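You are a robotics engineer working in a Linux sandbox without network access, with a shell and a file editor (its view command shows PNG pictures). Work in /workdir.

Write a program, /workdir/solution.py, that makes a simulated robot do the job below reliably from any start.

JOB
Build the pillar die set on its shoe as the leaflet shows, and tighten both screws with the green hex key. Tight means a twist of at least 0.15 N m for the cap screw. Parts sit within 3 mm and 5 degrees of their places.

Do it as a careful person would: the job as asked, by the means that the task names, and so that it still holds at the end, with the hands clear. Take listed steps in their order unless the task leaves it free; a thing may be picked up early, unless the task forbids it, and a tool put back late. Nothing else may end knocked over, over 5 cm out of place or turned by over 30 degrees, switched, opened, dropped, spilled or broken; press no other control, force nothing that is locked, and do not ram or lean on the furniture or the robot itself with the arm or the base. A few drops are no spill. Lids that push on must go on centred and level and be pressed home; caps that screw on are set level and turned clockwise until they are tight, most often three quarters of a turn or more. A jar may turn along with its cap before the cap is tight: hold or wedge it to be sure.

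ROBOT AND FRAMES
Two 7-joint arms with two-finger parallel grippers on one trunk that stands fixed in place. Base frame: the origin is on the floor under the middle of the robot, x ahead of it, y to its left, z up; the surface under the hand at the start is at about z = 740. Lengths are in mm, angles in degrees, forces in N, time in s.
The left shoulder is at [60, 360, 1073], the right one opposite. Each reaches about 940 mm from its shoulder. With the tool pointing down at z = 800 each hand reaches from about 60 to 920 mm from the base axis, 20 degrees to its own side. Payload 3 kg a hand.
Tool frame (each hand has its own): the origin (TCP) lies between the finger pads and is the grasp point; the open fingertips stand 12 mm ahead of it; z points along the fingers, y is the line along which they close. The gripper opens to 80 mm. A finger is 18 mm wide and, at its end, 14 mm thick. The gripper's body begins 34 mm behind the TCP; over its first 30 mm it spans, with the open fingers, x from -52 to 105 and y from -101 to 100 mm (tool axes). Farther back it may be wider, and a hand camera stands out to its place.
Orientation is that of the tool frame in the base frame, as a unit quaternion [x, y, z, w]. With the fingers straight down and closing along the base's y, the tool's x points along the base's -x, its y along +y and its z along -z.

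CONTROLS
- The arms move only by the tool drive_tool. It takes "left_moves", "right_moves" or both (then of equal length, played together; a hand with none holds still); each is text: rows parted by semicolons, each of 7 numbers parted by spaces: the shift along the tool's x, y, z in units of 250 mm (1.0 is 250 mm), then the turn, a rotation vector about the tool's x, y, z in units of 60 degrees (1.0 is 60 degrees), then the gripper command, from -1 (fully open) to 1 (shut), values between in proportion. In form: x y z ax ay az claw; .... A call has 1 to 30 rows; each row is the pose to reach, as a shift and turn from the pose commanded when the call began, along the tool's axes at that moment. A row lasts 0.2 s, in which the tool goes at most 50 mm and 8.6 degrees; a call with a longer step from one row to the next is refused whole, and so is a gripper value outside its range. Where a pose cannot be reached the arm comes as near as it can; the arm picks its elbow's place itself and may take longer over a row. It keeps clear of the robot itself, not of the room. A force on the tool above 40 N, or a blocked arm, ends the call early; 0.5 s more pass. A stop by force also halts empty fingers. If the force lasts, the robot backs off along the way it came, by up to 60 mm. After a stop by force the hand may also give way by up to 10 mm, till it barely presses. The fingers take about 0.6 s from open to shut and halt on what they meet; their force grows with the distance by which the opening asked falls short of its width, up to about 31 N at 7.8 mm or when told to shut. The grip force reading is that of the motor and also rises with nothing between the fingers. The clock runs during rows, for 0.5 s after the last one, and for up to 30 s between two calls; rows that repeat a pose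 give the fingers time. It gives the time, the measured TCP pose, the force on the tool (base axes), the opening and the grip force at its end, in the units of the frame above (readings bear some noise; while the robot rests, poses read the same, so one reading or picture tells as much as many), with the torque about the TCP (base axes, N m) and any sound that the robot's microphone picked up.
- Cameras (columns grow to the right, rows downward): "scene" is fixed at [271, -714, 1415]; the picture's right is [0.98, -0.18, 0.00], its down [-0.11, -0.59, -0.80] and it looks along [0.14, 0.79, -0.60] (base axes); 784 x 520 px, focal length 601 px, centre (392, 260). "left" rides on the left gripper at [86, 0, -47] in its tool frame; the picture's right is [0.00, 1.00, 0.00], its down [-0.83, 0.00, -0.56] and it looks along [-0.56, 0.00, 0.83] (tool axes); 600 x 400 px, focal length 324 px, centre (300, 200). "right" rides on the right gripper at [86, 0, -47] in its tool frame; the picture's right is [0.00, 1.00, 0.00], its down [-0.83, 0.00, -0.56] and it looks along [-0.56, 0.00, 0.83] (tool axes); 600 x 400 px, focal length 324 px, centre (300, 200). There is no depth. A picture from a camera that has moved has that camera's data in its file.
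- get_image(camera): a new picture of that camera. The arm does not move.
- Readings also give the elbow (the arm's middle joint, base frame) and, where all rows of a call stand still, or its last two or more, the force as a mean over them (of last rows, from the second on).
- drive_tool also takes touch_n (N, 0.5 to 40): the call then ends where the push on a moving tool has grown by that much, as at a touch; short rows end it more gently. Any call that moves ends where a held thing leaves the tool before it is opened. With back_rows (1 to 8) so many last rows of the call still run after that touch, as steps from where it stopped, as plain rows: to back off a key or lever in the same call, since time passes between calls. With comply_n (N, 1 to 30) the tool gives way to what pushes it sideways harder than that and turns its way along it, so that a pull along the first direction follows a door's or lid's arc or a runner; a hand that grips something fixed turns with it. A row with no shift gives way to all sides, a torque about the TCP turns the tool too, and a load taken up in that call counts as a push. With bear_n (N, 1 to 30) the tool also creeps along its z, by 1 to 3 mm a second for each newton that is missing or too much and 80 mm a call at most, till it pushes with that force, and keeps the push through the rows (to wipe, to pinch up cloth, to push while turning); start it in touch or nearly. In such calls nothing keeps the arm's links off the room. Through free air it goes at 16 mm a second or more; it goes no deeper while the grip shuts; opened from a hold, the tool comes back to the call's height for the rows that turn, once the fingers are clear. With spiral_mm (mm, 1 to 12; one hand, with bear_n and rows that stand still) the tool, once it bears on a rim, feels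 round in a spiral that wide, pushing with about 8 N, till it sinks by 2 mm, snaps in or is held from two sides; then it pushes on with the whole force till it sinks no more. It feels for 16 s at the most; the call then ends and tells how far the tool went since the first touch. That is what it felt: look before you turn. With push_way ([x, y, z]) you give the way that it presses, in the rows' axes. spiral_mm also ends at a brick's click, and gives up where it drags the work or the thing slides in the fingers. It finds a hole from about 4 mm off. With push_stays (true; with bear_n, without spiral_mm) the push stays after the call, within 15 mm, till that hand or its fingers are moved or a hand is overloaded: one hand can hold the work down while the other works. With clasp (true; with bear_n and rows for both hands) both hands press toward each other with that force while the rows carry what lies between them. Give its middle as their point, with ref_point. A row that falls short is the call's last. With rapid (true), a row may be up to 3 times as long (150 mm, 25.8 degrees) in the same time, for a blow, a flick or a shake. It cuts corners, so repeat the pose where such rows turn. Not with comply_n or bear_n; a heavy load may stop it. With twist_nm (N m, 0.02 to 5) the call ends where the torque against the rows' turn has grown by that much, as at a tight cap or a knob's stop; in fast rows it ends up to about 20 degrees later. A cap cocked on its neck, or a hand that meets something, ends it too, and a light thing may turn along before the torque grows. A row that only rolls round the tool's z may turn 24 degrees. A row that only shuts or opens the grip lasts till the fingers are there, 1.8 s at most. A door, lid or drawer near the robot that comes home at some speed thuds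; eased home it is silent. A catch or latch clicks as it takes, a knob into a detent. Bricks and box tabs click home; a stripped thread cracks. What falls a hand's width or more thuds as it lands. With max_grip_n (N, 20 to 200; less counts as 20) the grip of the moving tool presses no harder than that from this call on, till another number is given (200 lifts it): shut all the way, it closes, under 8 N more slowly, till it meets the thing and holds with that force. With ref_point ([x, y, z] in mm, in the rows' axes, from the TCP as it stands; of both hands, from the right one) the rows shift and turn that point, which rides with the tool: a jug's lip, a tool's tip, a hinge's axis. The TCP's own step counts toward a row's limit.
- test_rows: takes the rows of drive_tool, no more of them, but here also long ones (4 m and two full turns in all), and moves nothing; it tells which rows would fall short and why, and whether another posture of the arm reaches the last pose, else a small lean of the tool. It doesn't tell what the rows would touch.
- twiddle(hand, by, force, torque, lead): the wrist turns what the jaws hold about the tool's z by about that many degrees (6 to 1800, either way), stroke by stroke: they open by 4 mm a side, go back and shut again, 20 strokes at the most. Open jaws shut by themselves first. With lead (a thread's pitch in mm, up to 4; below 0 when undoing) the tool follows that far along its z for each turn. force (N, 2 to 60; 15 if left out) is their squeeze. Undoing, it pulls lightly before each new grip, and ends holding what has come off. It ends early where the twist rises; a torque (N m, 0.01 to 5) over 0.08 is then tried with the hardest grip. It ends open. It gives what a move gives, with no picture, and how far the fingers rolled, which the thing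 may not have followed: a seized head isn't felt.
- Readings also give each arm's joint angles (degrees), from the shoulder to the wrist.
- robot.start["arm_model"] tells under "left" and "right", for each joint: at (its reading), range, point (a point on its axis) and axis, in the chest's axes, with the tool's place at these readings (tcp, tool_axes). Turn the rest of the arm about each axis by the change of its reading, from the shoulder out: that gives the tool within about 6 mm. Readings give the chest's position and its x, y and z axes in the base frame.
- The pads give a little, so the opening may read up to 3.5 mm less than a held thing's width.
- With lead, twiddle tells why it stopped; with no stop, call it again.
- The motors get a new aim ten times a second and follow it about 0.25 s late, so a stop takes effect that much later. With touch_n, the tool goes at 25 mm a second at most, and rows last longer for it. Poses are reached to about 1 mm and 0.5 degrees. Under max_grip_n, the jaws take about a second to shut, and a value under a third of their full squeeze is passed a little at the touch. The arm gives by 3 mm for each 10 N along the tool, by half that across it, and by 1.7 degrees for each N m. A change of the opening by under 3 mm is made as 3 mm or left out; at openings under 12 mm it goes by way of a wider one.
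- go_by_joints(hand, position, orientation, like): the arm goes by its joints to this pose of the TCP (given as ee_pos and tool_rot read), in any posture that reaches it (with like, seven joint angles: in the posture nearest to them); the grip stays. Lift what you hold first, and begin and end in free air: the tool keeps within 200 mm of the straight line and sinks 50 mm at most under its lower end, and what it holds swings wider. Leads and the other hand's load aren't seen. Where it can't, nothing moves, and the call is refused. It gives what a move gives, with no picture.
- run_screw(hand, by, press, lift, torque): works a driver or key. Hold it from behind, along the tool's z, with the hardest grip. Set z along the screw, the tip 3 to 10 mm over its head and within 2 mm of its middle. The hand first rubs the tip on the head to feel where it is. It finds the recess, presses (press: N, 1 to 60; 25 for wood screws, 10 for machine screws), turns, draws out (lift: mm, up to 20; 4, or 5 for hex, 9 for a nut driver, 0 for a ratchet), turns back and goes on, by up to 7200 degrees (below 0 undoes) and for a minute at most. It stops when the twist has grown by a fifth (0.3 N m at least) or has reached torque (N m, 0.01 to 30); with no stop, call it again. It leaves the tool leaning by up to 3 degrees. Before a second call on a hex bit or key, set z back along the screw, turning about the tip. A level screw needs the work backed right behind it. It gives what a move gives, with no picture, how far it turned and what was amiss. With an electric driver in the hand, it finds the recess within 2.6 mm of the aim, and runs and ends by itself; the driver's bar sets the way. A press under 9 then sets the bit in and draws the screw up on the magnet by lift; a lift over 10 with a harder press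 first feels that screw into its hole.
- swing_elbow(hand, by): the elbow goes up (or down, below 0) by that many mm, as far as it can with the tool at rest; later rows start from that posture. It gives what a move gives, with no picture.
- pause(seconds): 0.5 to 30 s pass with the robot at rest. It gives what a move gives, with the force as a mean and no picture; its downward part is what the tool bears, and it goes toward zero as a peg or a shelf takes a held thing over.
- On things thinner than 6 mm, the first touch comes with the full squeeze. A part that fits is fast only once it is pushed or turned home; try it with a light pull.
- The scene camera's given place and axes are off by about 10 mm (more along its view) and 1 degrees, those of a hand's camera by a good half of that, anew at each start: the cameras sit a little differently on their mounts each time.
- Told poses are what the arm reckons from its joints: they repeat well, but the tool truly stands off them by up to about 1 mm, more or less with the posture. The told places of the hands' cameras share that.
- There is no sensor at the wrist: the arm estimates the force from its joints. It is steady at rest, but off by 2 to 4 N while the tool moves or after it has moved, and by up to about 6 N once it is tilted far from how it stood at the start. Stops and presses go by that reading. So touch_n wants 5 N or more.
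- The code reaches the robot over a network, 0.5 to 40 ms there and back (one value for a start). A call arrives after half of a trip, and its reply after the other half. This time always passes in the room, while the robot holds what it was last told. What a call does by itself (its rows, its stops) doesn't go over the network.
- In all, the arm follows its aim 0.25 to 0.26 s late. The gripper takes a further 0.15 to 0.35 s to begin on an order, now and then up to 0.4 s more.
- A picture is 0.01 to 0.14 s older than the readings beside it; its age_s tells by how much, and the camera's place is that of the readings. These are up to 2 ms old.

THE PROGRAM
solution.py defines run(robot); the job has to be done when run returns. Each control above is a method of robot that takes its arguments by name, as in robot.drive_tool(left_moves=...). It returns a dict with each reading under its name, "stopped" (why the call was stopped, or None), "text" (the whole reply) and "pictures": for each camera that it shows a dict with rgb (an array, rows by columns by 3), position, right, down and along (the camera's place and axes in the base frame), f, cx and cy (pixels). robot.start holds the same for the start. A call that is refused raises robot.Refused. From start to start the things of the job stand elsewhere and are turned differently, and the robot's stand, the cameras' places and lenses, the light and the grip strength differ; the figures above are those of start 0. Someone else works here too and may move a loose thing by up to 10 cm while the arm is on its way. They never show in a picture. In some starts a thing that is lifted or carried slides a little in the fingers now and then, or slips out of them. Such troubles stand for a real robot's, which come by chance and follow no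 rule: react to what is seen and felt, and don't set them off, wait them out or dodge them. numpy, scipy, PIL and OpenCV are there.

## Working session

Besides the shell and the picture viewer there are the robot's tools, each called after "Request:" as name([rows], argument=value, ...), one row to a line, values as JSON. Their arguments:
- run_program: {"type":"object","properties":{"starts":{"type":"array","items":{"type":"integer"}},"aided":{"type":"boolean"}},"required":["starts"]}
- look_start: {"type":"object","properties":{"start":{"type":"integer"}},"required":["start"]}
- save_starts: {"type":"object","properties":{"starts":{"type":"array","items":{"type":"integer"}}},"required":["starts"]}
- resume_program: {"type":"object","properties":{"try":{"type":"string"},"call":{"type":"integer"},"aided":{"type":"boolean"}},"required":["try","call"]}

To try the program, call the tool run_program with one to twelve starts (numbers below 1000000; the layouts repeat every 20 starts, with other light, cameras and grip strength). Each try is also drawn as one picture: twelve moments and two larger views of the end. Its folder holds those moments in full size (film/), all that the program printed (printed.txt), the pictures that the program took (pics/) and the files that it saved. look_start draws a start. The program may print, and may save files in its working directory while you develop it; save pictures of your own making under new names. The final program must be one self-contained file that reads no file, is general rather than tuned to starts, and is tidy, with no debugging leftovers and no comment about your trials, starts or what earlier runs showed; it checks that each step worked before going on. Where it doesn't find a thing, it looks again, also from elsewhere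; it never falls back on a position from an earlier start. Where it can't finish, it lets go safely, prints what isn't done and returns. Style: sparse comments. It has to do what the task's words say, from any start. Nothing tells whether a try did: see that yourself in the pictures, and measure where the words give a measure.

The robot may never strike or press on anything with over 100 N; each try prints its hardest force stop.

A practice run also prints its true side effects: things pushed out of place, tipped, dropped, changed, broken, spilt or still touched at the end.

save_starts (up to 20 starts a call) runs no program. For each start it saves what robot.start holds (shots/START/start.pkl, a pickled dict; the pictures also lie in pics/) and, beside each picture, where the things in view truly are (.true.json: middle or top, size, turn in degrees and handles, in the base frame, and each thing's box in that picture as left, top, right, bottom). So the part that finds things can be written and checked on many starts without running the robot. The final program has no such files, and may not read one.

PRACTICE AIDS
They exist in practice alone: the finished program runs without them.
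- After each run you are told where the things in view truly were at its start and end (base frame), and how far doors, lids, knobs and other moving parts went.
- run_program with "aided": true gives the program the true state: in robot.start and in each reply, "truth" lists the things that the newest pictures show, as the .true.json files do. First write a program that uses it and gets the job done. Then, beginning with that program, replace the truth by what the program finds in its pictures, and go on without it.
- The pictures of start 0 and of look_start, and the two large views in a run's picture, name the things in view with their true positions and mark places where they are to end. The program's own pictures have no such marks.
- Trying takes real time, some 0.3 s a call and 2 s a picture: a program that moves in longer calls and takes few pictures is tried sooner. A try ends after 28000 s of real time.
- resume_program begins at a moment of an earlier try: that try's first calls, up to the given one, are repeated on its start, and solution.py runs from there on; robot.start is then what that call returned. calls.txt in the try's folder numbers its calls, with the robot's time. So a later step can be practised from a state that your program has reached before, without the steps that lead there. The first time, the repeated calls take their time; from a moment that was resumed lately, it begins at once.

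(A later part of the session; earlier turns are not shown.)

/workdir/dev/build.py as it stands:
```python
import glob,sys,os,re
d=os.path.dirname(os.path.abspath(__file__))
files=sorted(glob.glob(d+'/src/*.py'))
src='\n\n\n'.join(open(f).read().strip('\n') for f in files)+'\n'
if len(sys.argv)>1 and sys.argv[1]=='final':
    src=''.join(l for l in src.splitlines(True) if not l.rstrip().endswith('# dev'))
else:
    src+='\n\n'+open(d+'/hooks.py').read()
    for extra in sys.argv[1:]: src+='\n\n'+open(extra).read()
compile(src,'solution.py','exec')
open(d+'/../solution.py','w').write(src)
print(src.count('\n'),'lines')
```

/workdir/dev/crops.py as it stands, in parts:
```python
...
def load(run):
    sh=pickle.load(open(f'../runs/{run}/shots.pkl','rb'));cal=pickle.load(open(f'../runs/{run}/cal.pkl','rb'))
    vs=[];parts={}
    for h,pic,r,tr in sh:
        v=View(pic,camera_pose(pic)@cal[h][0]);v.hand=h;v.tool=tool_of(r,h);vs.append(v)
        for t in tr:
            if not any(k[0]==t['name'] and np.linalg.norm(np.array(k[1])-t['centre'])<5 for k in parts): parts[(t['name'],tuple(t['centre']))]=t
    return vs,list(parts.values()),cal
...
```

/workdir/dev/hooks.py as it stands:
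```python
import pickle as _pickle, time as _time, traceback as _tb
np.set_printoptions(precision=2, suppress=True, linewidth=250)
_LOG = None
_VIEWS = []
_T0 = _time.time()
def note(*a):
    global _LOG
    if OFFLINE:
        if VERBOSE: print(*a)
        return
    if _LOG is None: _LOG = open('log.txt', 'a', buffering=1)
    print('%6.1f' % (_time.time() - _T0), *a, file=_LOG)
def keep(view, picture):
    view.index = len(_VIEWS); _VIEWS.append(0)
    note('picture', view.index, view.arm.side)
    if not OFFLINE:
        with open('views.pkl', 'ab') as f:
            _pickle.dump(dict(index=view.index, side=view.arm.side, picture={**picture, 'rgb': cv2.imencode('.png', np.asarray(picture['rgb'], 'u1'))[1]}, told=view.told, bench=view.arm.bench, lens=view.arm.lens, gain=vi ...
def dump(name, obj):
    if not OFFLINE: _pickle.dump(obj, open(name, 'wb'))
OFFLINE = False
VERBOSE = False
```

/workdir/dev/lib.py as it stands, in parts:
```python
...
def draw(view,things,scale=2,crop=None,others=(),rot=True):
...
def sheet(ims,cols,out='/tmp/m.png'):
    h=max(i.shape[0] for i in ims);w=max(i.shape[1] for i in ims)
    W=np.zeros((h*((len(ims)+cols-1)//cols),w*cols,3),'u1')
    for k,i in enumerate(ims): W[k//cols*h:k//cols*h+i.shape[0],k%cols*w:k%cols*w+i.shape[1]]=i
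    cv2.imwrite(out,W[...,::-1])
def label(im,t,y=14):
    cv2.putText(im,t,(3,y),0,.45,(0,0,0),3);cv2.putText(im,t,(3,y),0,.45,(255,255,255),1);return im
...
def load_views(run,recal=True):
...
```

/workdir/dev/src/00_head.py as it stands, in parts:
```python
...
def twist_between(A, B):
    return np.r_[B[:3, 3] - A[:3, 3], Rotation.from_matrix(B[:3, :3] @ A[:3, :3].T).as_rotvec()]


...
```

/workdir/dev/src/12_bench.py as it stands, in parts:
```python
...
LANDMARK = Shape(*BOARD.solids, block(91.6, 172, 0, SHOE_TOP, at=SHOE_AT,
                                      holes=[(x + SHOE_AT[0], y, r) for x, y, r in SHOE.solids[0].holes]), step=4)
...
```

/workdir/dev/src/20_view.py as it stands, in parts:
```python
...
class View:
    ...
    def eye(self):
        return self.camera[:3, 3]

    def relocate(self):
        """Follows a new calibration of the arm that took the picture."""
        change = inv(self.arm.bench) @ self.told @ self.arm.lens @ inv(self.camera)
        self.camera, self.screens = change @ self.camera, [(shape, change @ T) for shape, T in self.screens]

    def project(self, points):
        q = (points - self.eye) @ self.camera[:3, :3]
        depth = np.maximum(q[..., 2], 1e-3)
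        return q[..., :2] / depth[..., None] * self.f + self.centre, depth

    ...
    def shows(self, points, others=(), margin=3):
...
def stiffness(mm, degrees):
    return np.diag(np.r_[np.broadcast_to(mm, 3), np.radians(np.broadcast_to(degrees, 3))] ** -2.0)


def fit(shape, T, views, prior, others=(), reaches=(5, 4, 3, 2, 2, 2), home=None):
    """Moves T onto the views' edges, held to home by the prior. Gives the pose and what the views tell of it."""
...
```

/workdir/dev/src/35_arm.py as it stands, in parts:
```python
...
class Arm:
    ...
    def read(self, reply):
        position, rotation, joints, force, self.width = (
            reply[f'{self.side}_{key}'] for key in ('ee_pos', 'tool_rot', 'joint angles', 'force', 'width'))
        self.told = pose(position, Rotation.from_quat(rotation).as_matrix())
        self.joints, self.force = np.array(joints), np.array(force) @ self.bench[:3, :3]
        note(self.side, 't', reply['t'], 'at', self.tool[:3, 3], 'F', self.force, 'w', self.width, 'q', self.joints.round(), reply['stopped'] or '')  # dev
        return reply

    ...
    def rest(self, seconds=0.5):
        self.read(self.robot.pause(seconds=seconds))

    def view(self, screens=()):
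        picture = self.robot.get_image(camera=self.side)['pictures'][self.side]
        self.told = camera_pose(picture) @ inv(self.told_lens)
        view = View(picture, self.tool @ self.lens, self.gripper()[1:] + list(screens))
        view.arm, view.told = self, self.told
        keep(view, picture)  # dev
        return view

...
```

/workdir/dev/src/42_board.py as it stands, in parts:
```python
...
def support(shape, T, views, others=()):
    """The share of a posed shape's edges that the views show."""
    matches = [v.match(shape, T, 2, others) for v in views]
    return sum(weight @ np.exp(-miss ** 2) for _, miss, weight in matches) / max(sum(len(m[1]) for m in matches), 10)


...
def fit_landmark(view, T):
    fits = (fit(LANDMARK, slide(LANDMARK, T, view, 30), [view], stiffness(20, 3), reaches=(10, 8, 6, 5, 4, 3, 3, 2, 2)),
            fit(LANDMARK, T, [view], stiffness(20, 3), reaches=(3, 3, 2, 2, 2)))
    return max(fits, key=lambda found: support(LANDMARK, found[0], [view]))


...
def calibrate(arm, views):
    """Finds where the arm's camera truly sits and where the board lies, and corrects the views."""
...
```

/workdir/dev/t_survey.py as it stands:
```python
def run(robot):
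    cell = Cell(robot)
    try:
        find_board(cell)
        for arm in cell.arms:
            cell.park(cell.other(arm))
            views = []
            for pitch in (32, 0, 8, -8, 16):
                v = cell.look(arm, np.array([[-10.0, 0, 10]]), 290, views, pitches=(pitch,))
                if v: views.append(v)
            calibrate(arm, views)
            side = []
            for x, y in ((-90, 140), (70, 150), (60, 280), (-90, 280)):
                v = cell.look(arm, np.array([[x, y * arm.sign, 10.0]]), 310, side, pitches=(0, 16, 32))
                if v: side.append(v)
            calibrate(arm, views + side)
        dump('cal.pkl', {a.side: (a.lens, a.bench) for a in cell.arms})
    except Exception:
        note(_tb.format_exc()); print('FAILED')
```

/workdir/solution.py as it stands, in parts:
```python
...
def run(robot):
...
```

```bash
cd /workdir/dev; python3 - <<'E'
from lib import *
import lib
ims=[]
for run in('008_start32','008_start34'):
    vs=load_views(run,False);first={}
    raw=[]
    with open(f'../runs/{run}/views.pkl','rb') as f:
        for _ in vs: raw.append(pickle.load(f))
    for side,rng in(('left',range(1,10)),('right',range(10,19))):
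        L=[vs[i] for i in rng];a=L[0].arm;a.lens=a.told_lens=raw[rng[0]]['lens'];a.bench=raw[rng[0]]['bench']
        for v in L:v.relocate()
        calibrate(a,L[:5]);calibrate(a,L)
        for v in L:
            T,H=fit(LANDMARK,np.eye(4),[v],stiffness(.6,.1),reaches=(3,2,2,2))
            T2,_=fit_landmark(v,np.eye(4))
            print(run[-2:],v.index,twist_between(np.eye(4),T)*[1,1,1,57.3,57.3,57.3],'%.2f'%support(LANDMARK,T,[v]),'|',twist_between(np.eye(4),T2)*[1,1,1,57.3,57.3,57.3],'%.2f'%support(LANDMARK,T2,[v]))
            if run[-1]=='4' and v.index in(3,5,6,9): ims.append(draw(v,[(LANDMARK,T)],1.35))
sheet(ims,2)
E
```

```text
32 1 [ 0.12  0.07 -0.34 -0.01  0.03  0.01] 0.65 | [ 0.14  0.09 -0.29 -0.04  0.16  0.02] 0.65
32 2 [-0.28  0.48 -0.05 -0.03 -0.05 -0.02] 0.71 | [-0.32  0.54 -0.05 -0.04 -0.1  -0.02] 0.71
32 3 [ 0.12  0.06 -0.01  0.04  0.03 -0.03] 0.65 | [ 0.12  0.03 -0.01  0.05  0.05 -0.04] 0.65
32 4 [-0.23 -0.25  0.17  0.01 -0.04  0.02] 0.70 | [-0.27 -0.29  0.26  0.01 -0.11  0.03] 0.70
32 5 [ 0.33 -0.1  -0.13  0.02 -0.08  0.03] 0.54 | [ 0.36 -0.16 -0.21  0.02 -0.16  0.03] 0.54
32 6 [ 0.02  0.19  0.56 -0.03 -0.05  0.03] 0.57 | [-0.03  0.27  0.7  -0.12 -0.19  0.02] 0.57
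32 7 [ 0.04  0.16  0.01 -0.02 -0.01  0.03] 0.62 | [ 0.04  0.18 -0.01 -0.05 -0.01  0.04] 0.62
32 8 [-0.04 -1.28 -0.39  0.05  0.05 -0.09] 0.52 | [ 0.03 -1.62 -0.65  0.03  0.32 -0.15] 0.52
32 9 [ 0.04 -0.05  0.08  0.01  0.05 -0.06] 0.47 | [-0.74  0.09  0.68 -0.08  0.2  -0.21] 0.47
32 10 [ 0.18 -0.27 -0.41  0.01 -0.1  -0.05] 0.57 | [ 0.19 -0.22 -0.57  0.06 -0.32 -0.05] 0.58
32 11 [ 0.08  0.02  0.29 -0.02  0.02 -0.01] 0.68 | [ 0.1   0.02  0.34 -0.03  0.01 -0.  ] 0.68
32 12 [-0.22 -0.32 -0.19 -0.02  0.1   0.05] 0.70 | [-0.21 -0.32 -0.09 -0.02  0.17  0.06] 0.70
32 13 [ 0.09 -0.09 -0.15 -0.03  0.04  0.01] 0.63 | [ 0.12 -0.09 -0.17 -0.03  0.07  0.01] 0.63
32 14 [ 0.2  -0.34  0.05  0.03 -0.01  0.07] 0.79 | [ 0.19 -0.39  0.05  0.03 -0.01  0.07] 0.79
32 15 [ 0.11  0.11  0.55  0.04 -0.04  0.06] 0.77 | [ 0.15  0.08  0.68  0.07 -0.08  0.06] 0.77
32 16 [-0.2   0.01  0.01  0.02  0.01  0.05] 0.66 | [-0.21  0.    0.02  0.02  0.01  0.06] 0.66
32 17 [-0.04  0.39 -0.12  0.03  0.09 -0.08] 0.74 | [ 0.15  0.44 -0.12 -0.02  0.24 -0.13] 0.75
32 18 [ 0.46  0.14 -0.57  0.1   0.08  0.03] 0.47 | [ 1.01  0.49 -0.64  0.38 -0.16  0.09] 0.46
34 1 [ 0.43 -0.52  1.03 -0.05 -0.03  0.03] 0.71 | [ 0.42 -0.54  1.11 -0.06 -0.04  0.03] 0.71
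34 2 [ 0.05  0.38  0.38 -0.01 -0.05  0.01] 0.63 | [ 0.03  0.72  0.64  0.04 -0.15 -0.02] 0.64
34 3 [-0.46  0.16  0.26  0.05  0.15  0.02] 0.53 | [-0.9   0.03  0.    0.07  0.26 -0.05] 0.53
34 4 [ 0.27 -1.39  0.58  0.05  0.01  0.13] 0.70 | [ 0.3  -1.69  0.76  0.04 -0.03  0.15] 0.71
34 5 [ 0.77 -0.34 -0.34 -0.19  0.01 -0.05] 0.49 | [ 0.89 -0.32 -0.46 -0.22 -0.05 -0.15] 0.49
34 6 [-0.33  1.02 -0.54  0.14 -0.03 -0.04] 0.55 | [-0.24  0.9  -0.83  0.26 -0.01 -0.01] 0.55
34 7 [ 0.3   0.18  0.1  -0.03 -0.04  0.04] 0.70 | [ 0.31  0.19  0.28 -0.07 -0.11  0.05] 0.70
34 8 [-0.63 -0.72 -0.86  0.1   0.04 -0.11] 0.53 | [-0.76 -0.79 -1.25  0.19  0.08 -0.15] 0.54
34 9 [-0.25  1.12 -0.47 -0.09  0.04  0.02] 0.46 | [-0.16  1.23 -0.41 -0.28 -0.11 -0.03] 0.45
34 10 [ 0.47 -0.15 -0.08  0.02 -0.02  0.02] 0.72 | [ 0.46 -0.16 -0.08  0.02 -0.04  0.02] 0.72
34 11 [ 0.44  0.15  0.36 -0.    0.03  0.06] 0.75 | [0.45 0.17 0.39 0.   0.03 0.06] 0.75
34 12 [ 0.03 -0.58  0.03  0.03 -0.03 -0.03] 0.60 | [ 0.05 -0.62 -0.03  0.03 -0.08 -0.03] 0.60
34 13 [-0.08  0.12 -0.28 -0.1  -0.01 -0.02] 0.78 | [-0.08  0.18 -0.29 -0.12 -0.01 -0.03] 0.78
34 14 [-0.35  0.06  0.07 -0.08  0.04 -0.02] 0.78 | [-0.33  0.1   0.05 -0.1   0.07 -0.02] 0.78
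34 15 [-0.12 -0.06  0.05  0.   -0.07  0.03] 0.68 | [-0.07 -0.08  0.17 -0.01 -0.14  0.04] 0.68
34 16 [-0.45  0.25 -0.19 -0.01  0.02 -0.09] 0.73 | [-0.47  0.29 -0.15 -0.03  0.04 -0.11] 0.73
34 17 [ 0.72  0.12  0.01  0.   -0.01  0.07] 0.63 | [ 0.92  0.12  0.32 -0.08 -0.03  0.13] 0.63
34 18 [-0.37  0.06 -0.26 -0.    0.03 -0.03] 0.72 | [-0.04  0.08 -1.4   0.22  0.15  0.01] 0.72
```

View /tmp/m.png

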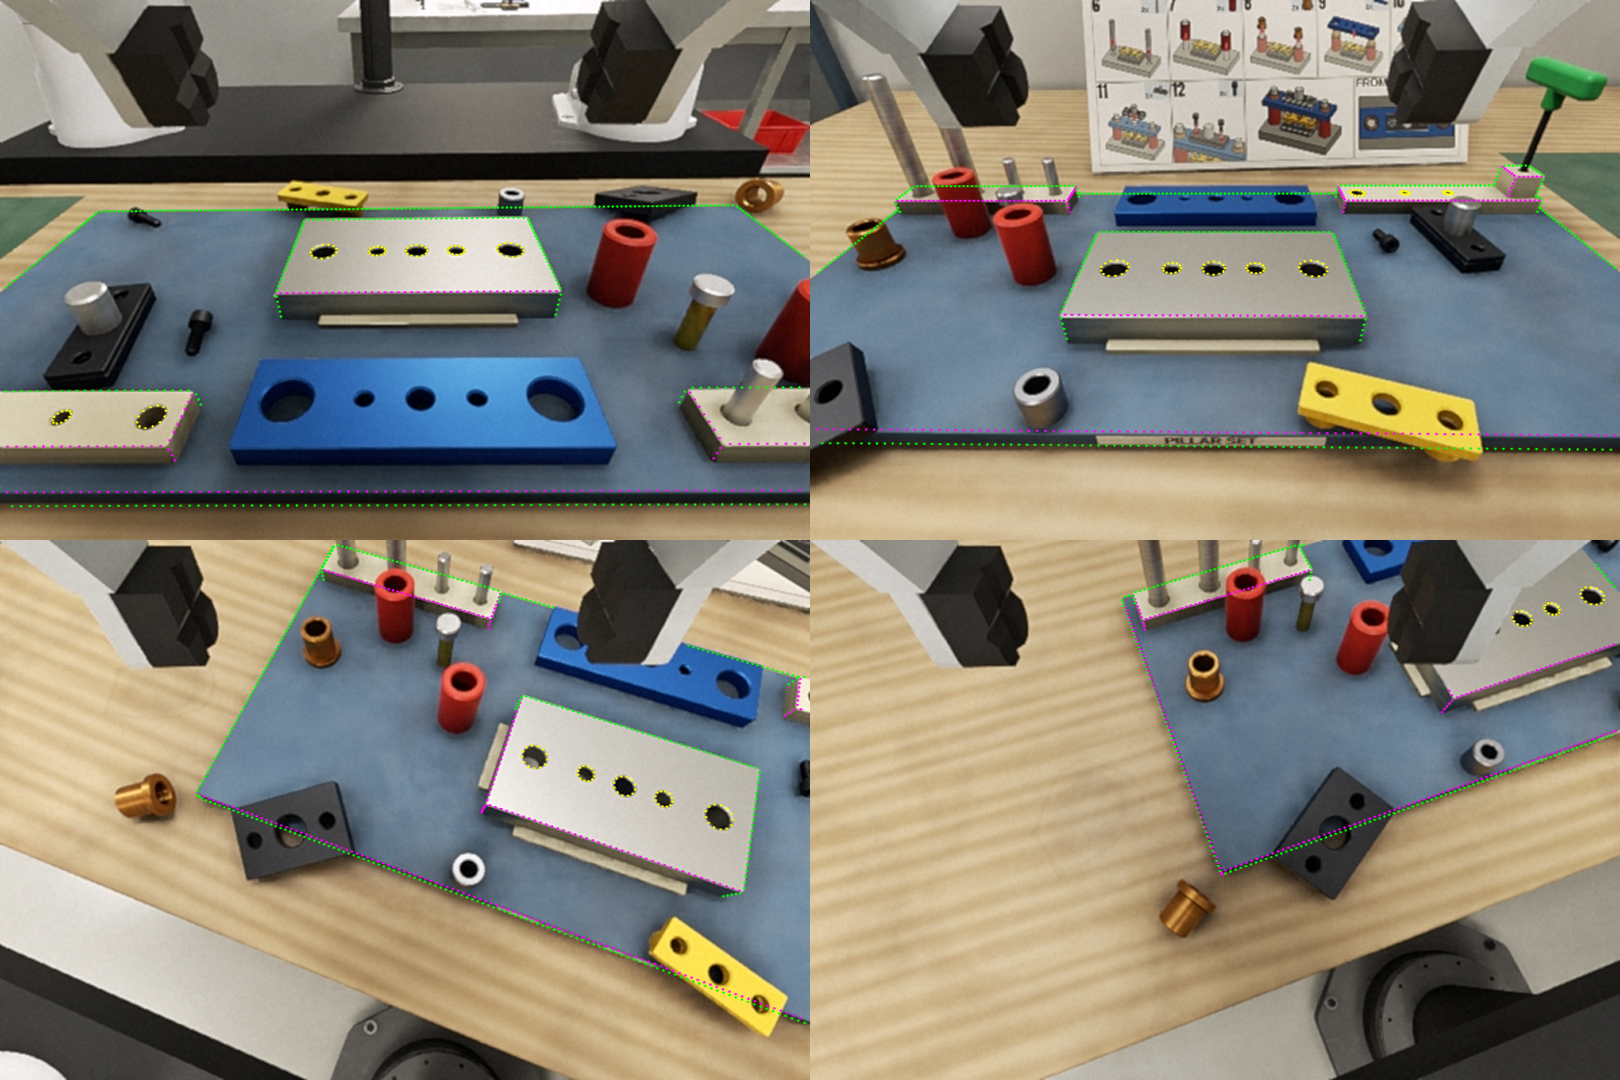

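```bash
cd /workdir/dev; python3 - <<'E'
p='src/35_arm.py';s=open(p).read()
s=s.replace("        picture = self.robot.get_image","        self.rest()\n        picture = self.robot.get_image")
open(p,'w').write(s)
E
python3 build.py t_survey.py
```

```text
856 lines
```

Request:
run_program(starts=[40,41,43,46,48,50,53,55,56,59])

```text
start 40: the program ran to its end; ended at 89 s after 59 calls; force stops 0; side effects: none; picture: runs/009_start40/film.png
truly, at the start (base frame, mm): guide pillar middle [607.0, 272.0, 809.0], turned -90.0 degrees; dowel middle [607.0, 187.0, 775.0], turned -90.0 degrees; urethane spring middle [551.0, 255.0, 777.0], turned -169.0 degrees; guide bush middle [407.0, 268.0, 767.0], turned -123.0 degrees; guide pillar middle [607.0, 227.0, 809.0], turned -90.0 degrees; dowel middle [607.0, 153.0, 775.0], turned -90.0 degrees; urethane spring middle [487.0, 209.0, 777.0], turned 63.0 degrees; guide bush middle [565.0, 139.0, 767.0], turned -100.0 degrees; die plate middle [372.0, -14.0, 757.0], turned -104.0 degrees; die button middle [387.0, 90.0, 762.0], turned 75.0 degrees; stripper bridge middle [518.0, -290.0, 757.0], turned 58.0 degrees; blue top plate middle [597.0, 10.0, 759.0], turned -90.0 degrees; headed punch middle [387.0, -133.0, 774.0], turned -57.0 degrees; shank plate middle [432.0, -221.0, 771.0], turned -1.0 degrees; cap screw middle [616.0, 121.0, 757.0], turned -75.0 degrees; cap screw middle [627.0, -104.0, 757.0], turned -142.0 degrees
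truly, at the end (base frame, mm): guide pillar middle [607.0, 272.0, 809.0], turned -90.0 degrees; urethane spring middle [551.0, 255.0, 777.0], turned -169.0 degrees; guide bush middle [407.0, 268.0, 767.0], turned -123.0 degrees; guide pillar middle [607.0, 227.0, 809.0], turned -90.0 degrees; urethane spring middle [487.0, 209.0, 777.0], turned 63.0 degrees; die plate middle [372.0, -14.0, 757.0], turned -104.0 degrees; die button middle [387.0, 90.0, 762.0], turned 75.0 degrees; stripper bridge middle [518.0, -290.0, 757.0], turned 58.0 degrees; blue top plate middle [597.0, 10.0, 759.0], turned -90.0 degrees; headed punch middle [387.0, -133.0, 774.0], turned -57.0 degrees; shank plate middle [432.0, -221.0, 771.0], turned -1.0 degrees; cap screw middle [627.0, -104.0, 757.0], turned -142.0 degrees; green hex key middle [607.0, -252.0, 818.0], turned 0.0 degrees; die shoe middle [480.0, 10.0, 763.0], turned -90.0 degrees; pillar set board middle [505.0, 10.0, 763.0], turned -90.0 degrees; cloth middle [626.0, -670.0, 761.0], its own corners [[536.0, -755.0, 750.0], [536.0, -649.0, 747.0], [704.0, -664.0, 741.0], [638.0, -773.0, 746.0]], 23% lying open

start 41: the program ran to its end; ended at 91 s after 59 calls; force stops 0; side effects: none; picture: runs/009_start41/film.png
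truly, at the start (base frame, mm): guide pillar middle [657.0, 322.0, 809.0], turned -90.0 degrees; dowel middle [657.0, 237.0, 775.0], turned -90.0 degrees; urethane spring middle [484.0, 219.0, 777.0], turned 143.0 degrees; guide bush middle [390.0, 165.0, 754.0], turned 79.0 degrees; guide pillar middle [657.0, 277.0, 809.0], turned -90.0 degrees; dowel middle [657.0, 203.0, 775.0], turned -90.0 degrees; urethane spring middle [538.0, 206.0, 777.0], turned -70.0 degrees; guide bush middle [384.0, 340.0, 754.0], turned -88.0 degrees; die plate middle [509.0, 355.0, 757.0], turned 34.0 degrees; die button middle [428.0, 16.0, 762.0], turned -90.0 degrees; stripper bridge middle [491.0, -198.0, 761.0], turned -96.0 degrees; blue top plate middle [632.0, 73.0, 759.0], turned 89.0 degrees; headed punch middle [600.0, -119.0, 774.0], turned -134.0 degrees; shank plate middle [491.0, -119.0, 771.0], turned 10.0 degrees; cap screw middle [694.0, -149.0, 751.0], turned -23.0 degrees; cap screw middle [535.0, -241.0, 745.0], turned -72.0 degrees
truly, at the end (base frame, mm): guide pillar middle [657.0, 322.0, 809.0], turned -90.0 degrees; dowel middle [657.0, 237.0, 775.0], turned -90.0 degrees; urethane spring middle [484.0, 219.0, 777.0], turned 143.0 degrees; guide bush middle [390.0, 165.0, 754.0], turned 79.0 degrees; guide pillar middle [657.0, 277.0, 809.0], turned -90.0 degrees; dowel middle [657.0, 203.0, 775.0], turned -90.0 degrees; urethane spring middle [538.0, 206.0, 777.0], turned -70.0 degrees; guide bush middle [384.0, 340.0, 754.0], turned -88.0 degrees; die plate middle [509.0, 355.0, 757.0], turned 34.0 degrees; die button middle [428.0, 16.0, 762.0], turned -90.0 degrees; stripper bridge middle [491.0, -198.0, 761.0], turned -96.0 degrees; blue top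 plate middle [632.0, 73.0, 759.0], turned 89.0 degrees; headed punch middle [600.0, -119.0, 774.0], turned -134.0 degrees; shank plate middle [491.0, -119.0, 771.0], turned 10.0 degrees; cap screw middle [694.0, -149.0, 751.0], turned -23.0 degrees; cap screw middle [535.0, -241.0, 745.0], turned -72.0 degrees

start 43: the program ran to its end; ended at 85 s after 59 calls; force stops 0; side effects: none; picture: runs/009_start43/film.png
truly, at the start (base frame, mm): guide pillar middle [707.0, 272.0, 809.0], turned -90.0 degrees; dowel middle [707.0, 187.0, 775.0], turned -90.0 degrees; urethane spring middle [635.0, 268.0, 777.0], turned -90.0 degrees; guide bush middle [573.0, 268.0, 767.0], turned -90.0 degrees; guide pillar middle [707.0, 227.0, 809.0], turned -90.0 degrees; dowel middle [707.0, 153.0, 775.0], turned -90.0 degrees; urethane spring middle [649.0, 179.0, 777.0], turned -147.0 degrees; guide bush middle [489.0, 30.0, 767.0], turned 104.0 degrees; die plate middle [494.0, 251.0, 758.0], turned -31.0 degrees; die button middle [456.0, 138.0, 751.0], turned 92.0 degrees; stripper bridge middle [535.0, -261.0, 761.0], turned 66.0 degrees; blue top plate middle [697.0, 10.0, 759.0], turned -90.0 degrees; headed punch middle [672.0, -222.0, 774.0], turned 171.0 degrees; shank plate middle [615.0, -141.0, 771.0], turned 69.0 degrees; cap screw middle [745.0, 69.0, 751.0], turned 14.0 degrees; cap screw middle [678.0, -127.0, 758.0], turned -15.0 degrees
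truly, at the end (base frame, mm): guide pillar middle [707.0, 272.0, 809.0], turned -90.0 degrees; dowel middle [707.0, 187.0, 775.0], turned -90.0 degrees; urethane spring middle [635.0, 268.0, 777.0], turned -90.0 degrees; guide bush middle [573.0, 268.0, 767.0], turned -90.0 degrees; guide pillar middle [707.0, 227.0, 809.0], turned -90.0 degrees; dowel middle [707.0, 153.0, 775.0], turned -90.0 degrees; urethane spring middle [649.0, 179.0, 777.0], turned -147.0 degrees; guide bush middle [489.0, 30.0, 767.0], turned 104.0 degrees; die plate middle [494.0, 251.0, 758.0], turned -31.0 degrees; die button middle [456.0, 138.0, 751.0], turned 92.0 degrees; stripper bridge middle [535.0, -261.0, 761.0], turned 66.0 degrees; blue top plate middle [697.0, 10.0, 759.0], turned -90.0 degrees; headed punch middle [672.0, -222.0, 774.0], turned 171.0 degrees; shank plate middle [615.0, -141.0, 771.0], turned 69.0 degrees; cap screw middle [745.0, 69.0, 751.0], turned 14.0 degrees; cap screw middle [678.0, -127.0, 758.0], turned -15.0 degrees

start 46: the program ran to its end; ended at 79 s after 59 calls; force stops 0; side effects: none; picture: runs/009_start46/film.png
truly, at the start (base frame, mm): guide pillar middle [557.0, 222.0, 809.0], turned -90.0 degrees; dowel middle [557.0, 137.0, 775.0], turned -90.0 degrees; urethane spring middle [504.0, 286.0, 755.0], turned 179.0 degrees; guide bush middle [423.0, 218.0, 767.0], turned -90.0 degrees; guide pillar middle [557.0, 177.0, 809.0], turned -90.0 degrees; dowel middle [557.0, 103.0, 775.0], turned -90.0 degrees; urethane spring middle [475.0, 171.0, 777.0], turned 85.0 degrees; guide bush middle [335.0, 94.0, 767.0], turned 153.0 degrees; die plate middle [323.0, 168.0, 758.0], turned 28.0 degrees; die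 button middle [485.0, 82.0, 762.0], turned 25.0 degrees; stripper bridge middle [384.0, -356.0, 752.0], turned -12.0 degrees; blue top plate middle [547.0, -40.0, 759.0], turned -90.0 degrees; headed punch middle [597.0, -256.0, 762.0], turned -70.0 degrees; shank plate middle [331.0, -41.0, 771.0], turned 79.0 degrees; cap screw middle [440.0, -200.0, 757.0], turned -149.0 degrees; cap screw middle [592.0, -213.0, 751.0], turned 55.0 degrees
truly, at the end (base frame, mm): guide pillar middle [557.0, 222.0, 809.0], turned -90.0 degrees; dowel middle [557.0, 137.0, 775.0], turned -90.0 degrees; urethane spring middle [504.0, 286.0, 755.0], turned 179.0 degrees; guide bush middle [423.0, 218.0, 767.0], turned -90.0 degrees; guide pillar middle [557.0, 177.0, 809.0], turned -90.0 degrees; dowel middle [557.0, 103.0, 775.0], turned -90.0 degrees; urethane spring middle [475.0, 171.0, 777.0], turned 85.0 degrees; guide bush middle [335.0, 94.0, 767.0], turned 153.0 degrees; die plate middle [323.0, 168.0, 758.0], turned 28.0 degrees; die button middle [485.0, 82.0, 762.0], turned 25.0 degrees; stripper bridge middle [384.0, -356.0, 752.0], turned -12.0 degrees; blue top plate middle [547.0, -40.0, 759.0], turned -90.0 degrees; headed punch middle [597.0, -256.0, 762.0], turned -70.0 degrees; shank plate middle [331.0, -41.0, 771.0], turned 79.0 degrees; cap screw middle [440.0, -200.0, 757.0], turned -149.0 degrees; cap screw middle [592.0, -213.0, 751.0], turned 55.0 degrees

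start 48: the program ran to its end; ended at 87 s after 59 calls; force stops 0; side effects: none; picture: runs/009_start48/film.png
truly, at the start (base frame, mm): guide pillar middle [557.0, 272.0, 809.0], turned -90.0 degrees; dowel middle [557.0, 187.0, 775.0], turned -90.0 degrees; urethane spring middle [485.0, 268.0, 777.0], turned -90.0 degrees; guide bush middle [338.0, 103.0, 767.0], turned 138.0 degrees; guide pillar middle [557.0, 227.0, 809.0], turned -90.0 degrees; dowel middle [557.0, 153.0, 775.0], turned -90.0 degrees; urethane spring middle [451.0, 222.0, 777.0], turned -13.0 degrees; guide bush middle [510.0, 151.0, 767.0], turned 77.0 degrees; die plate middle [329.0, 234.0, 758.0], turned -70.0 degrees; die button middle [358.0, 40.0, 762.0], turned -17.0 degrees; stripper bridge middle [314.0, -91.0, 757.0], turned 171.0 degrees; blue top plate middle [547.0, 10.0, 759.0], turned -90.0 degrees; headed punch middle [301.0, -253.0, 748.0], turned 82.0 degrees; shank plate middle [475.0, -254.0, 771.0], turned -87.0 degrees; cap screw middle [320.0, -224.0, 752.0], turned -145.0 degrees; cap screw middle [592.0, 100.0, 745.0], turned 41.0 degrees
truly, at the end (base frame, mm): guide pillar middle [557.0, 272.0, 809.0], turned -90.0 degrees; dowel middle [557.0, 187.0, 775.0], turned -90.0 degrees; urethane spring middle [485.0, 268.0, 777.0], turned -90.0 degrees; guide bush middle [338.0, 103.0, 767.0], turned 138.0 degrees; guide pillar middle [557.0, 227.0, 809.0], turned -90.0 degrees; dowel middle [557.0, 153.0, 775.0], turned -90.0 degrees; urethane spring middle [451.0, 222.0, 777.0], turned -13.0 degrees; guide bush middle [510.0, 151.0, 767.0], turned 77.0 degrees; die plate middle [329.0, 234.0, 758.0], turned -70.0 degrees; die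 button middle [358.0, 40.0, 762.0], turned -17.0 degrees; stripper bridge middle [314.0, -91.0, 757.0], turned 171.0 degrees; blue top plate middle [547.0, 10.0, 759.0], turned -90.0 degrees; headed punch middle [301.0, -253.0, 748.0], turned 82.0 degrees; shank plate middle [475.0, -254.0, 771.0], turned -87.0 degrees; cap screw middle [320.0, -224.0, 752.0], turned -145.0 degrees; cap screw middle [592.0, 100.0, 745.0], turned 41.0 degrees

start 50: the program ran to its end; ended at 86 s after 60 calls; force stops 0; side effects: none; picture: runs/009_start50/film.png
truly, at the start (base frame, mm): guide pillar middle [657.0, 272.0, 809.0], turned -90.0 degrees; dowel middle [657.0, 187.0, 775.0], turned -90.0 degrees; urethane spring middle [394.0, 101.0, 755.0], turned -89.0 degrees; guide bush middle [503.0, 213.0, 767.0], turned -112.0 degrees; guide pillar middle [657.0, 227.0, 809.0], turned -90.0 degrees; dowel middle [657.0, 153.0, 775.0], turned -90.0 degrees; urethane spring middle [391.0, 210.0, 755.0], turned -89.0 degrees; guide bush middle [614.0, 130.0, 767.0], turned 95.0 degrees; die plate middle [424.0, 299.0, 756.0], turned -41.0 degrees; die button middle [618.0, -113.0, 762.0], turned -8.0 degrees; stripper bridge middle [415.0, -122.0, 757.0], turned -33.0 degrees; blue top plate middle [647.0, 10.0, 759.0], turned -90.0 degrees; headed punch middle [402.0, -252.0, 748.0], turned -65.0 degrees; shank plate middle [494.0, -240.0, 771.0], turned -109.0 degrees; cap screw middle [401.0, -217.0, 745.0], turned 32.0 degrees; cap screw middle [495.0, -135.0, 757.0], turned -153.0 degrees
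truly, at the end (base frame, mm): guide pillar middle [657.0, 272.0, 809.0], turned -90.0 degrees; dowel middle [657.0, 187.0, 775.0], turned -90.0 degrees; urethane spring middle [394.0, 101.0, 755.0], turned -89.0 degrees; guide bush middle [503.0, 213.0, 767.0], turned -112.0 degrees; guide pillar middle [657.0, 227.0, 809.0], turned -90.0 degrees; dowel middle [657.0, 153.0, 775.0], turned -90.0 degrees; urethane spring middle [391.0, 210.0, 755.0], turned -89.0 degrees; guide bush middle [614.0, 130.0, 767.0], turned 95.0 degrees; die plate middle [424.0, 299.0, 756.0], turned -41.0 degrees; die button middle [618.0, -113.0, 762.0], turned -8.0 degrees; stripper bridge middle [415.0, -122.0, 757.0], turned -33.0 degrees; blue top plate middle [647.0, 10.0, 759.0], turned -90.0 degrees; headed punch middle [402.0, -252.0, 748.0], turned -65.0 degrees; shank plate middle [494.0, -240.0, 771.0], turned -109.0 degrees; cap screw middle [401.0, -217.0, 745.0], turned 32.0 degrees; cap screw middle [495.0, -135.0, 757.0], turned -153.0 degrees

start 53: the program ran to its end; ended at 82 s after 59 calls; force stops 0; side effects: none; picture: runs/009_start53/film.png
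truly, at the start (base frame, mm): guide pillar middle [557.0, 122.0, 809.0], turned -90.0 degrees; dowel middle [557.0, 37.0, 775.0], turned -90.0 degrees; urethane spring middle [491.0, 148.0, 777.0], turned 30.0 degrees; guide bush middle [435.0, 167.0, 760.0], turned -157.0 degrees; guide pillar middle [557.0, 77.0, 809.0], turned -90.0 degrees; dowel middle [557.0, 3.0, 775.0], turned -90.0 degrees; urethane spring middle [482.0, 16.0, 777.0], turned -111.0 degrees; guide bush middle [349.0, -162.0, 767.0], turned 166.0 degrees; die plate middle [396.0, 56.0, 758.0], turned 47.0 degrees; die button middle [304.0, -21.0, 751.0], turned 90.0 degrees; stripper bridge middle [322.0, -291.0, 757.0], turned 123.0 degrees; blue top plate middle [547.0, -140.0, 759.0], turned -90.0 degrees; headed punch middle [319.0, -396.0, 762.0], turned 33.0 degrees; shank plate middle [445.0, -311.0, 771.0], turned -111.0 degrees; cap screw middle [492.0, -320.0, 757.0], turned 143.0 degrees; cap screw middle [382.0, -338.0, 757.0], turned 120.0 degrees
truly, at the end (base frame, mm): guide pillar middle [557.0, 122.0, 809.0], turned -90.0 degrees; dowel middle [557.0, 37.0, 775.0], turned -90.0 degrees; urethane spring middle [491.0, 148.0, 777.0], turned 30.0 degrees; guide bush middle [435.0, 167.0, 760.0], turned -157.0 degrees; guide pillar middle [557.0, 77.0, 809.0], turned -90.0 degrees; dowel middle [557.0, 3.0, 775.0], turned -90.0 degrees; urethane spring middle [482.0, 16.0, 777.0], turned -111.0 degrees; guide bush middle [349.0, -162.0, 767.0], turned 166.0 degrees; die plate middle [396.0, 56.0, 758.0], turned 47.0 degrees; die button middle [304.0, -21.0, 751.0], turned 90.0 degrees; stripper bridge middle [322.0, -291.0, 757.0], turned 123.0 degrees; blue top plate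 middle [547.0, -140.0, 759.0], turned -90.0 degrees; headed punch middle [319.0, -396.0, 762.0], turned 33.0 degrees; shank plate middle [445.0, -311.0, 771.0], turned -111.0 degrees; cap screw middle [492.0, -320.0, 757.0], turned 143.0 degrees; cap screw middle [382.0, -338.0, 757.0], turned 120.0 degrees

start 55: the program ran to its end; ended at 87 s after 59 calls; force stops 0; side effects: none; picture: runs/009_start55/film.png
truly, at the start (base frame, mm): guide pillar middle [607.0, 222.0, 809.0], turned -90.0 degrees; dowel middle [607.0, 137.0, 775.0], turned -90.0 degrees; urethane spring middle [548.0, 129.0, 777.0], turned 26.0 degrees; guide bush middle [406.0, 243.0, 767.0], turned 50.0 degrees; guide pillar middle [607.0, 177.0, 809.0], turned -90.0 degrees; dowel middle [607.0, 103.0, 775.0], turned -90.0 degrees; urethane spring middle [419.0, 93.0, 777.0], turned -16.0 degrees; guide bush middle [443.0, 162.0, 767.0], turned -98.0 degrees; die plate middle [494.0, 258.0, 756.0], turned -34.0 degrees; die button middle [387.0, -6.0, 762.0], turned -95.0 degrees; stripper bridge middle [359.0, -181.0, 752.0], turned 98.0 degrees; blue top plate middle [597.0, -40.0, 759.0], turned -90.0 degrees; headed punch middle [642.0, -239.0, 762.0], turned -96.0 degrees; shank plate middle [458.0, -250.0, 771.0], turned -149.0 degrees; cap screw middle [526.0, -156.0, 757.0], turned 158.0 degrees; cap screw middle [403.0, -57.0, 757.0], turned 75.0 degrees
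truly, at the end (base frame, mm): guide pillar middle [607.0, 222.0, 809.0], turned -90.0 degrees; dowel middle [607.0, 137.0, 775.0], turned -90.0 degrees; urethane spring middle [548.0, 129.0, 777.0], turned 26.0 degrees; guide bush middle [406.0, 243.0, 767.0], turned 50.0 degrees; guide pillar middle [607.0, 177.0, 809.0], turned -90.0 degrees; dowel middle [607.0, 103.0, 775.0], turned -90.0 degrees; urethane spring middle [419.0, 93.0, 777.0], turned -16.0 degrees; guide bush middle [443.0, 162.0, 767.0], turned -98.0 degrees; die plate middle [494.0, 258.0, 756.0], turned -34.0 degrees; die button middle [387.0, -6.0, 762.0], turned -95.0 degrees; stripper bridge middle [359.0, -181.0, 752.0], turned 98.0 degrees; blue top plate middle [597.0, -40.0, 759.0], turned -90.0 degrees; headed punch middle [642.0, -239.0, 762.0], turned -96.0 degrees; shank plate middle [458.0, -250.0, 771.0], turned -149.0 degrees; cap screw middle [526.0, -156.0, 757.0], turned 158.0 degrees; cap screw middle [403.0, -57.0, 757.0], turned 75.0 degrees

start 56: the program ran to its end; ended at 84 s after 59 calls; force stops 0; side effects: none; picture: runs/009_start56/film.png
truly, at the start (base frame, mm): guide pillar middle [607.0, 322.0, 809.0], turned -90.0 degrees; dowel middle [607.0, 237.0, 775.0], turned -90.0 degrees; urethane spring middle [332.0, 245.0, 755.0], turned -90.0 degrees; guide bush middle [490.0, 205.0, 767.0], turned -178.0 degrees; guide pillar middle [607.0, 277.0, 809.0], turned -90.0 degrees; dowel middle [607.0, 203.0, 775.0], turned -90.0 degrees; urethane spring middle [380.0, 331.0, 777.0], turned -159.0 degrees; guide bush middle [529.0, 329.0, 767.0], turned -22.0 degrees; die plate middle [365.0, 47.0, 756.0], turned 30.0 degrees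; die button middle [423.0, 268.0, 762.0], turned 102.0 degrees; stripper bridge middle [409.0, -258.0, 754.0], turned -4.0 degrees; blue top plate middle [610.0, 71.0, 759.0], turned -73.0 degrees; headed punch middle [382.0, -29.0, 774.0], turned 71.0 degrees; shank plate middle [487.0, -86.0, 771.0], turned 141.0 degrees; cap screw middle [388.0, -104.0, 757.0], turned 150.0 degrees; cap screw middle [661.0, -154.0, 745.0], turned -151.0 degrees
truly, at the end (base frame, mm): guide pillar middle [607.0, 322.0, 809.0], turned -90.0 degrees; dowel middle [607.0, 237.0, 775.0], turned -90.0 degrees; urethane spring middle [332.0, 245.0, 755.0], turned -90.0 degrees; guide bush middle [490.0, 205.0, 767.0], turned -178.0 degrees; guide pillar middle [607.0, 277.0, 809.0], turned -90.0 degrees; dowel middle [607.0, 203.0, 775.0], turned -90.0 degrees; urethane spring middle [380.0, 331.0, 777.0], turned -159.0 degrees; guide bush middle [529.0, 329.0, 767.0], turned -22.0 degrees; die plate middle [365.0, 47.0, 756.0], turned 30.0 degrees; die button middle [423.0, 268.0, 762.0], turned 102.0 degrees; stripper bridge middle [409.0, -258.0, 754.0], turned -4.0 degrees; blue top plate middle [610.0, 71.0, 759.0], turned -73.0 degrees; headed punch middle [382.0, -29.0, 774.0], turned 71.0 degrees; shank plate middle [487.0, -86.0, 771.0], turned 141.0 degrees; cap screw middle [388.0, -104.0, 757.0], turned 150.0 degrees; cap screw middle [661.0, -154.0, 745.0], turned -151.0 degrees

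start 59: the program ran to its end; ended at 86 s after 59 calls; force stops 0; side effects: none; picture: runs/009_start59/film.png
truly, at the start (base frame, mm): guide pillar middle [657.0, 272.0, 809.0], turned -90.0 degrees; dowel middle [657.0, 187.0, 775.0], turned -90.0 degrees; urethane spring middle [534.0, 159.0, 777.0], turned 178.0 degrees; guide bush middle [519.0, 316.0, 760.0], turned -23.0 degrees; guide pillar middle [657.0, 227.0, 809.0], turned -90.0 degrees; dowel middle [657.0, 153.0, 775.0], turned -90.0 degrees; urethane spring middle [602.0, 279.0, 777.0], turned 119.0 degrees; guide bush middle [389.0, 90.0, 754.0], turned -97.0 degrees; die plate middle [436.0, 245.0, 758.0], turned -110.0 degrees; die button middle [602.0, 123.0, 762.0], turned -106.0 degrees; stripper bridge middle [549.0, -283.0, 757.0], turned -91.0 degrees; blue top plate middle [647.0, 10.0, 759.0], turned -90.0 degrees; headed punch middle [469.0, -224.0, 774.0], turned 157.0 degrees; shank plate middle [504.0, -125.0, 771.0], turned -179.0 degrees; cap screw middle [580.0, -142.0, 757.0], turned 92.0 degrees; cap screw middle [632.0, -288.0, 751.0], turned -71.0 degrees
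truly, at the end (base frame, mm): guide pillar middle [657.0, 272.0, 809.0], turned -90.0 degrees; dowel middle [657.0, 187.0, 775.0], turned -90.0 degrees; urethane spring middle [534.0, 159.0, 777.0], turned 178.0 degrees; guide bush middle [519.0, 316.0, 760.0], turned -23.0 degrees; guide pillar middle [657.0, 227.0, 809.0], turned -90.0 degrees; dowel middle [657.0, 153.0, 775.0], turned -90.0 degrees; urethane spring middle [602.0, 279.0, 777.0], turned 119.0 degrees; guide bush middle [389.0, 90.0, 754.0], turned -97.0 degrees; die plate middle [436.0, 245.0, 758.0], turned -110.0 degrees; die button middle [602.0, 123.0, 762.0], turned -106.0 degrees; stripper bridge middle [549.0, -283.0, 757.0], turned -91.0 degrees; blue top plate middle [647.0, 10.0, 759.0], turned -90.0 degrees; headed punch middle [469.0, -224.0, 774.0], turned 157.0 degrees; shank plate middle [504.0, -125.0, 771.0], turned -179.0 degrees; cap screw middle [580.0, -142.0, 757.0], turned 92.0 degrees; cap screw middle [632.0, -288.0, 751.0], turned -71.0 degrees
```

```bash
cd /workdir/dev; grep -h -E 'calib|Trace|Error|refus' ../runs/009_*/log.txt | grep -v '5 of 5' | sed 's/.*calibrated//' | cut -c1-170; cat geofit.py; python3 - <<'E'
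import pickle,glob
for f in sorted(glob.glob('../runs/00[36]_*/shots.pkl')):
    seen=set()
    for h,pic,r,tr in pickle.load(open(f,'rb')):
        for t in tr or []:
            if t['name'] not in ('guide pillar','dowel','urethane spring','guide bush','die plate','die button','stripper bridge','blue top plate','headed punch','shank plate','cap screw') and t['name'] not in seen:
                seen.add(t['name']); 
                if '003' in f or 'leaf' in t['name']: print(f[8:20],{k:v for k,v in t.items() if k!='box'})
E
```

```text
 left 9 of 9 [-3.54  1.23 -0.53  0.17 -0.41 -0.47 -0.   -0.08 -0.03  0.04] bench [503.91   9.63 752.08] rms 0.8 sd [0.22 0.26 0.33 0.14 0.12 0.34]
 right 9 of 9 [-3.37 -3.81  2.8   0.26 -0.4  -0.29  0.01 -0.06  0.07 -0.11] bench [504.5    8.96 752.03] rms 0.67 sd [0.22 0.25 0.34 0.14 0.12 0.35]
 left 4 of 5 [ 6.87  3.4  -0.49  0.17  0.55 -0.15 -2.37 11.48  0.05  0.25] bench [554.46  58.53 752.05] rms 0.53 sd [0.37 0.36 0.39 0.17 0.17 0.38]
 left 9 of 9 [ 7.18  3.7  -0.92  0.22  0.49  0.18  0.25 -0.1   0.3  -0.34] bench [554.71  58.43 752.35] rms 1.0 sd [0.26 0.29 0.36 0.13 0.12 0.38]
 right 9 of 9 [ 1.02 -4.92  2.61  0.1  -0.4  -0.21 -0.03  0.2  -0.03 -0.18] bench [554.46  58.88 751.85] rms 0.59 sd [0.22 0.25 0.34 0.14 0.12 0.35]
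 left 9 of 9 [-2.14  1.6  -7.58 -0.53 -0.3   0.23 -0.05 -0.15  0.02  0.09] bench [604.84   8.24 751.94] rms 1.18 sd [0.24 0.27 0.32 0.14 0.12 0.32]
 right 9 of 9 [ 0.46 -1.24 -2.07  0.04  0.46 -0.11 -0.14  0.1  -0.16 -0.13] bench [605.46   8.54 751.63] rms 1.05 sd [0.24 0.27 0.38 0.14 0.14 0.38]
 left 9 of 9 [-0.7  -2.32 -8.    0.26 -0.15  0.31  0.16 -0.75  0.63 -0.33] bench [455.26 -38.62 752.71] rms 1.87 sd [0.29 0.33 0.5  0.16 0.14 0.5 ]
 right 9 of 9 [-0.19  1.72  0.45 -0.54 -0.2  -0.22  0.12  0.3   0.12  0.41] bench [456.36 -39.14 752.05] rms 1.33 sd [0.24 0.32 0.34 0.14 0.13 0.34]
 left 9 of 9 [-3.15 -2.74 -2.15 -0.05 -0.41  0.01  0.12  0.08 -0.06 -0.18] bench [456.26   8.91 752.19] rms 1.3 sd [0.25 0.27 0.35 0.14 0.12 0.36]
 right 9 of 9 [-1.94  0.31  3.05  0.02  0.48 -0.38 -0.    0.21 -0.32  0.29] bench [455.22   9.73 751.74] rms 1.75 sd [0.27 0.31 0.35 0.13 0.13 0.36]
 left 9 of 9 [-1.03 -0.97 -8.56 -0.33 -0.35  0.34  0.21 -0.35  0.27 -0.43] bench [554.77   9.29 752.13] rms 2.0 sd [0.28 0.28 0.36 0.15 0.12 0.36]
 right 9 of 9 [ 0.2   4.21  4.59 -0.29  0.26 -0.29 -0.18 -0.09 -0.09 -0.31] bench [554.32   8.11 751.92] rms 1.54 sd [0.26 0.29 0.35 0.14 0.13 0.36]
 left 9 of 9 [ 1.34 -1.73  7.74 -0.32  0.49  0.08  0.   -0.04  0.13 -0.01] bench [ 452.83 -140.92  752.29] rms 1.08 sd [0.24 0.27 0.34 0.14 0.12 0.34]
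 right 9 of 9 [-0.84  0.03  1.25 -0.62 -0.06 -0.58 -0.07  0.1  -0.16  0.06] bench [ 453.71 -140.86  751.63] rms 0.98 sd [0.24 0.27 0.34 0.14 0.13 0.34]
 left 9 of 9 [-0.24 -1.85 -9.99  0.16  0.01  0.25  0.1  -0.05  0.02  0.14] bench [506.12 -38.95 751.92] rms 0.88 sd [0.24 0.26 0.35 0.13 0.12 0.35]
 right 9 of 9 [-2.07 -3.58  5.15  0.14 -0.24 -0.32  0.49  0.4   0.29  0.25] bench [507.83 -36.36 752.29] rms 3.0 sd [0.39 0.41 0.41 0.19 0.15 0.39]
 left 9 of 9 [-6.04  0.26  1.43 -0.07  0.04 -0.2  -0.02 -0.12 -0.   -0.13] bench [506.99  59.2  751.91] rms 1.21 sd [0.25 0.3  0.32 0.14 0.12 0.33]
 right 9 of 9 [-0.88 -4.79 -4.73  0.16 -0.36  0.13 -0.04  0.11 -0.23 -0.1 ] bench [506.14  58.91 751.7 ] rms 1.5 sd [0.25 0.28 0.38 0.14 0.13 0.38]
 left 4 of 5 [  5.06   0.61 -15.77  -0.13   0.35  -0.07  -1.68   8.1   -0.15   0.14] bench [553.81  10.64 751.85] rms 16.62 sd [0.39 0.41 0.4  0.19 0.29 0.38]
 left 9 of 9 [  4.74   0.73 -16.12  -0.06   0.38   0.01   0.06   0.15   0.15  -0.06] bench [553.87  10.78 752.  ] rms 1.56 sd [0.26 0.29 0.35 0.14 0.13 0.35]
 right 9 of 9 [ 3.27 -1.61  0.58  0.67 -0.05 -0.23 -0.01  0.06 -0.05 -0.08] bench [554.16   9.75 751.68] rms 0.83 sd [0.24 0.28 0.36 0.15 0.12 0.38]
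from lib import *
def geofit(model,p,free,groups,reaches,prior=None,sig=1.0):
    """groups: list of [views,T,others]; returns params"""
    p=dict(p); prior=stiffness(20,3) if prior is None else prior
    for reach in reaches:
        M=model(p); Ms=[model({**p,k:p[k]+1e-4}) for k in free]
        n=len(free);A=np.eye(n)/sig**2;b=np.zeros(n);res=[]
        for g in groups:
            vs,T,others=g
            T,_=fit(M,T,vs,prior,others,reaches=(reach,reach));g[1]=T
            HH=np.zeros((n+6,n+6));gg=np.zeros(n+6)
            for v in vs:
                J,miss,w=v.match(M,T,reach,others)
                if not len(J): continue
                P,uv,nr,_,_=v.trace(M,T,others);cols=[]
                for m in Ms:
                    u2=v.trace(m,T,others)[1]
                    c=dot(u2-uv,nr)/1e-4 if len(u2)==len(uv) else 0*miss
                    cols.append(np.where(np.abs(c)<30,c,0))
                JJ=np.c_[np.array(cols).T,J];w=w/(1+(miss/(0.3*reach))**2)
                HH+=JJ.T@(JJ*w[:,None]);gg+=JJ.T@(w*miss);res+=list(miss[w>0.05])
            Hi=np.linalg.inv(HH[n:,n:]+prior)
            A+=HH[:n,:n]-HH[:n,n:]@Hi@HH[n:,:n];b+=gg[:n]-HH[:n,n:]@Hi@gg[n:]
        d=np.linalg.solve(A,b)
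        for k,x in zip(free,d): p[k]+=x
    print('med res',np.median(np.abs(res)),{k:round(float(p[k]),2) for k in free})
    return p
```

```bash
cd /workdir/dev; python3 - <<'E'
from lib import *
ims=[]
for run in ('008_start34','009_start40','009_start41'):
    vs=load_views(run)
    for v in vs:
        c=np.array([102,-262,65.]);uv,d=v.project(c)
        if v.shows(np.array([c,c+[0,0,45],c-[0,0,45]]),margin=20).all() and d<330:
            rp=62*v.f/d;ims.append(label(cv2.resize(draw(v,[],200/rp,(uv,rp)),(400,400)),f'{run} {v.index}'))
sheet(ims[:8],4)
E
```

```text
(no output)
```

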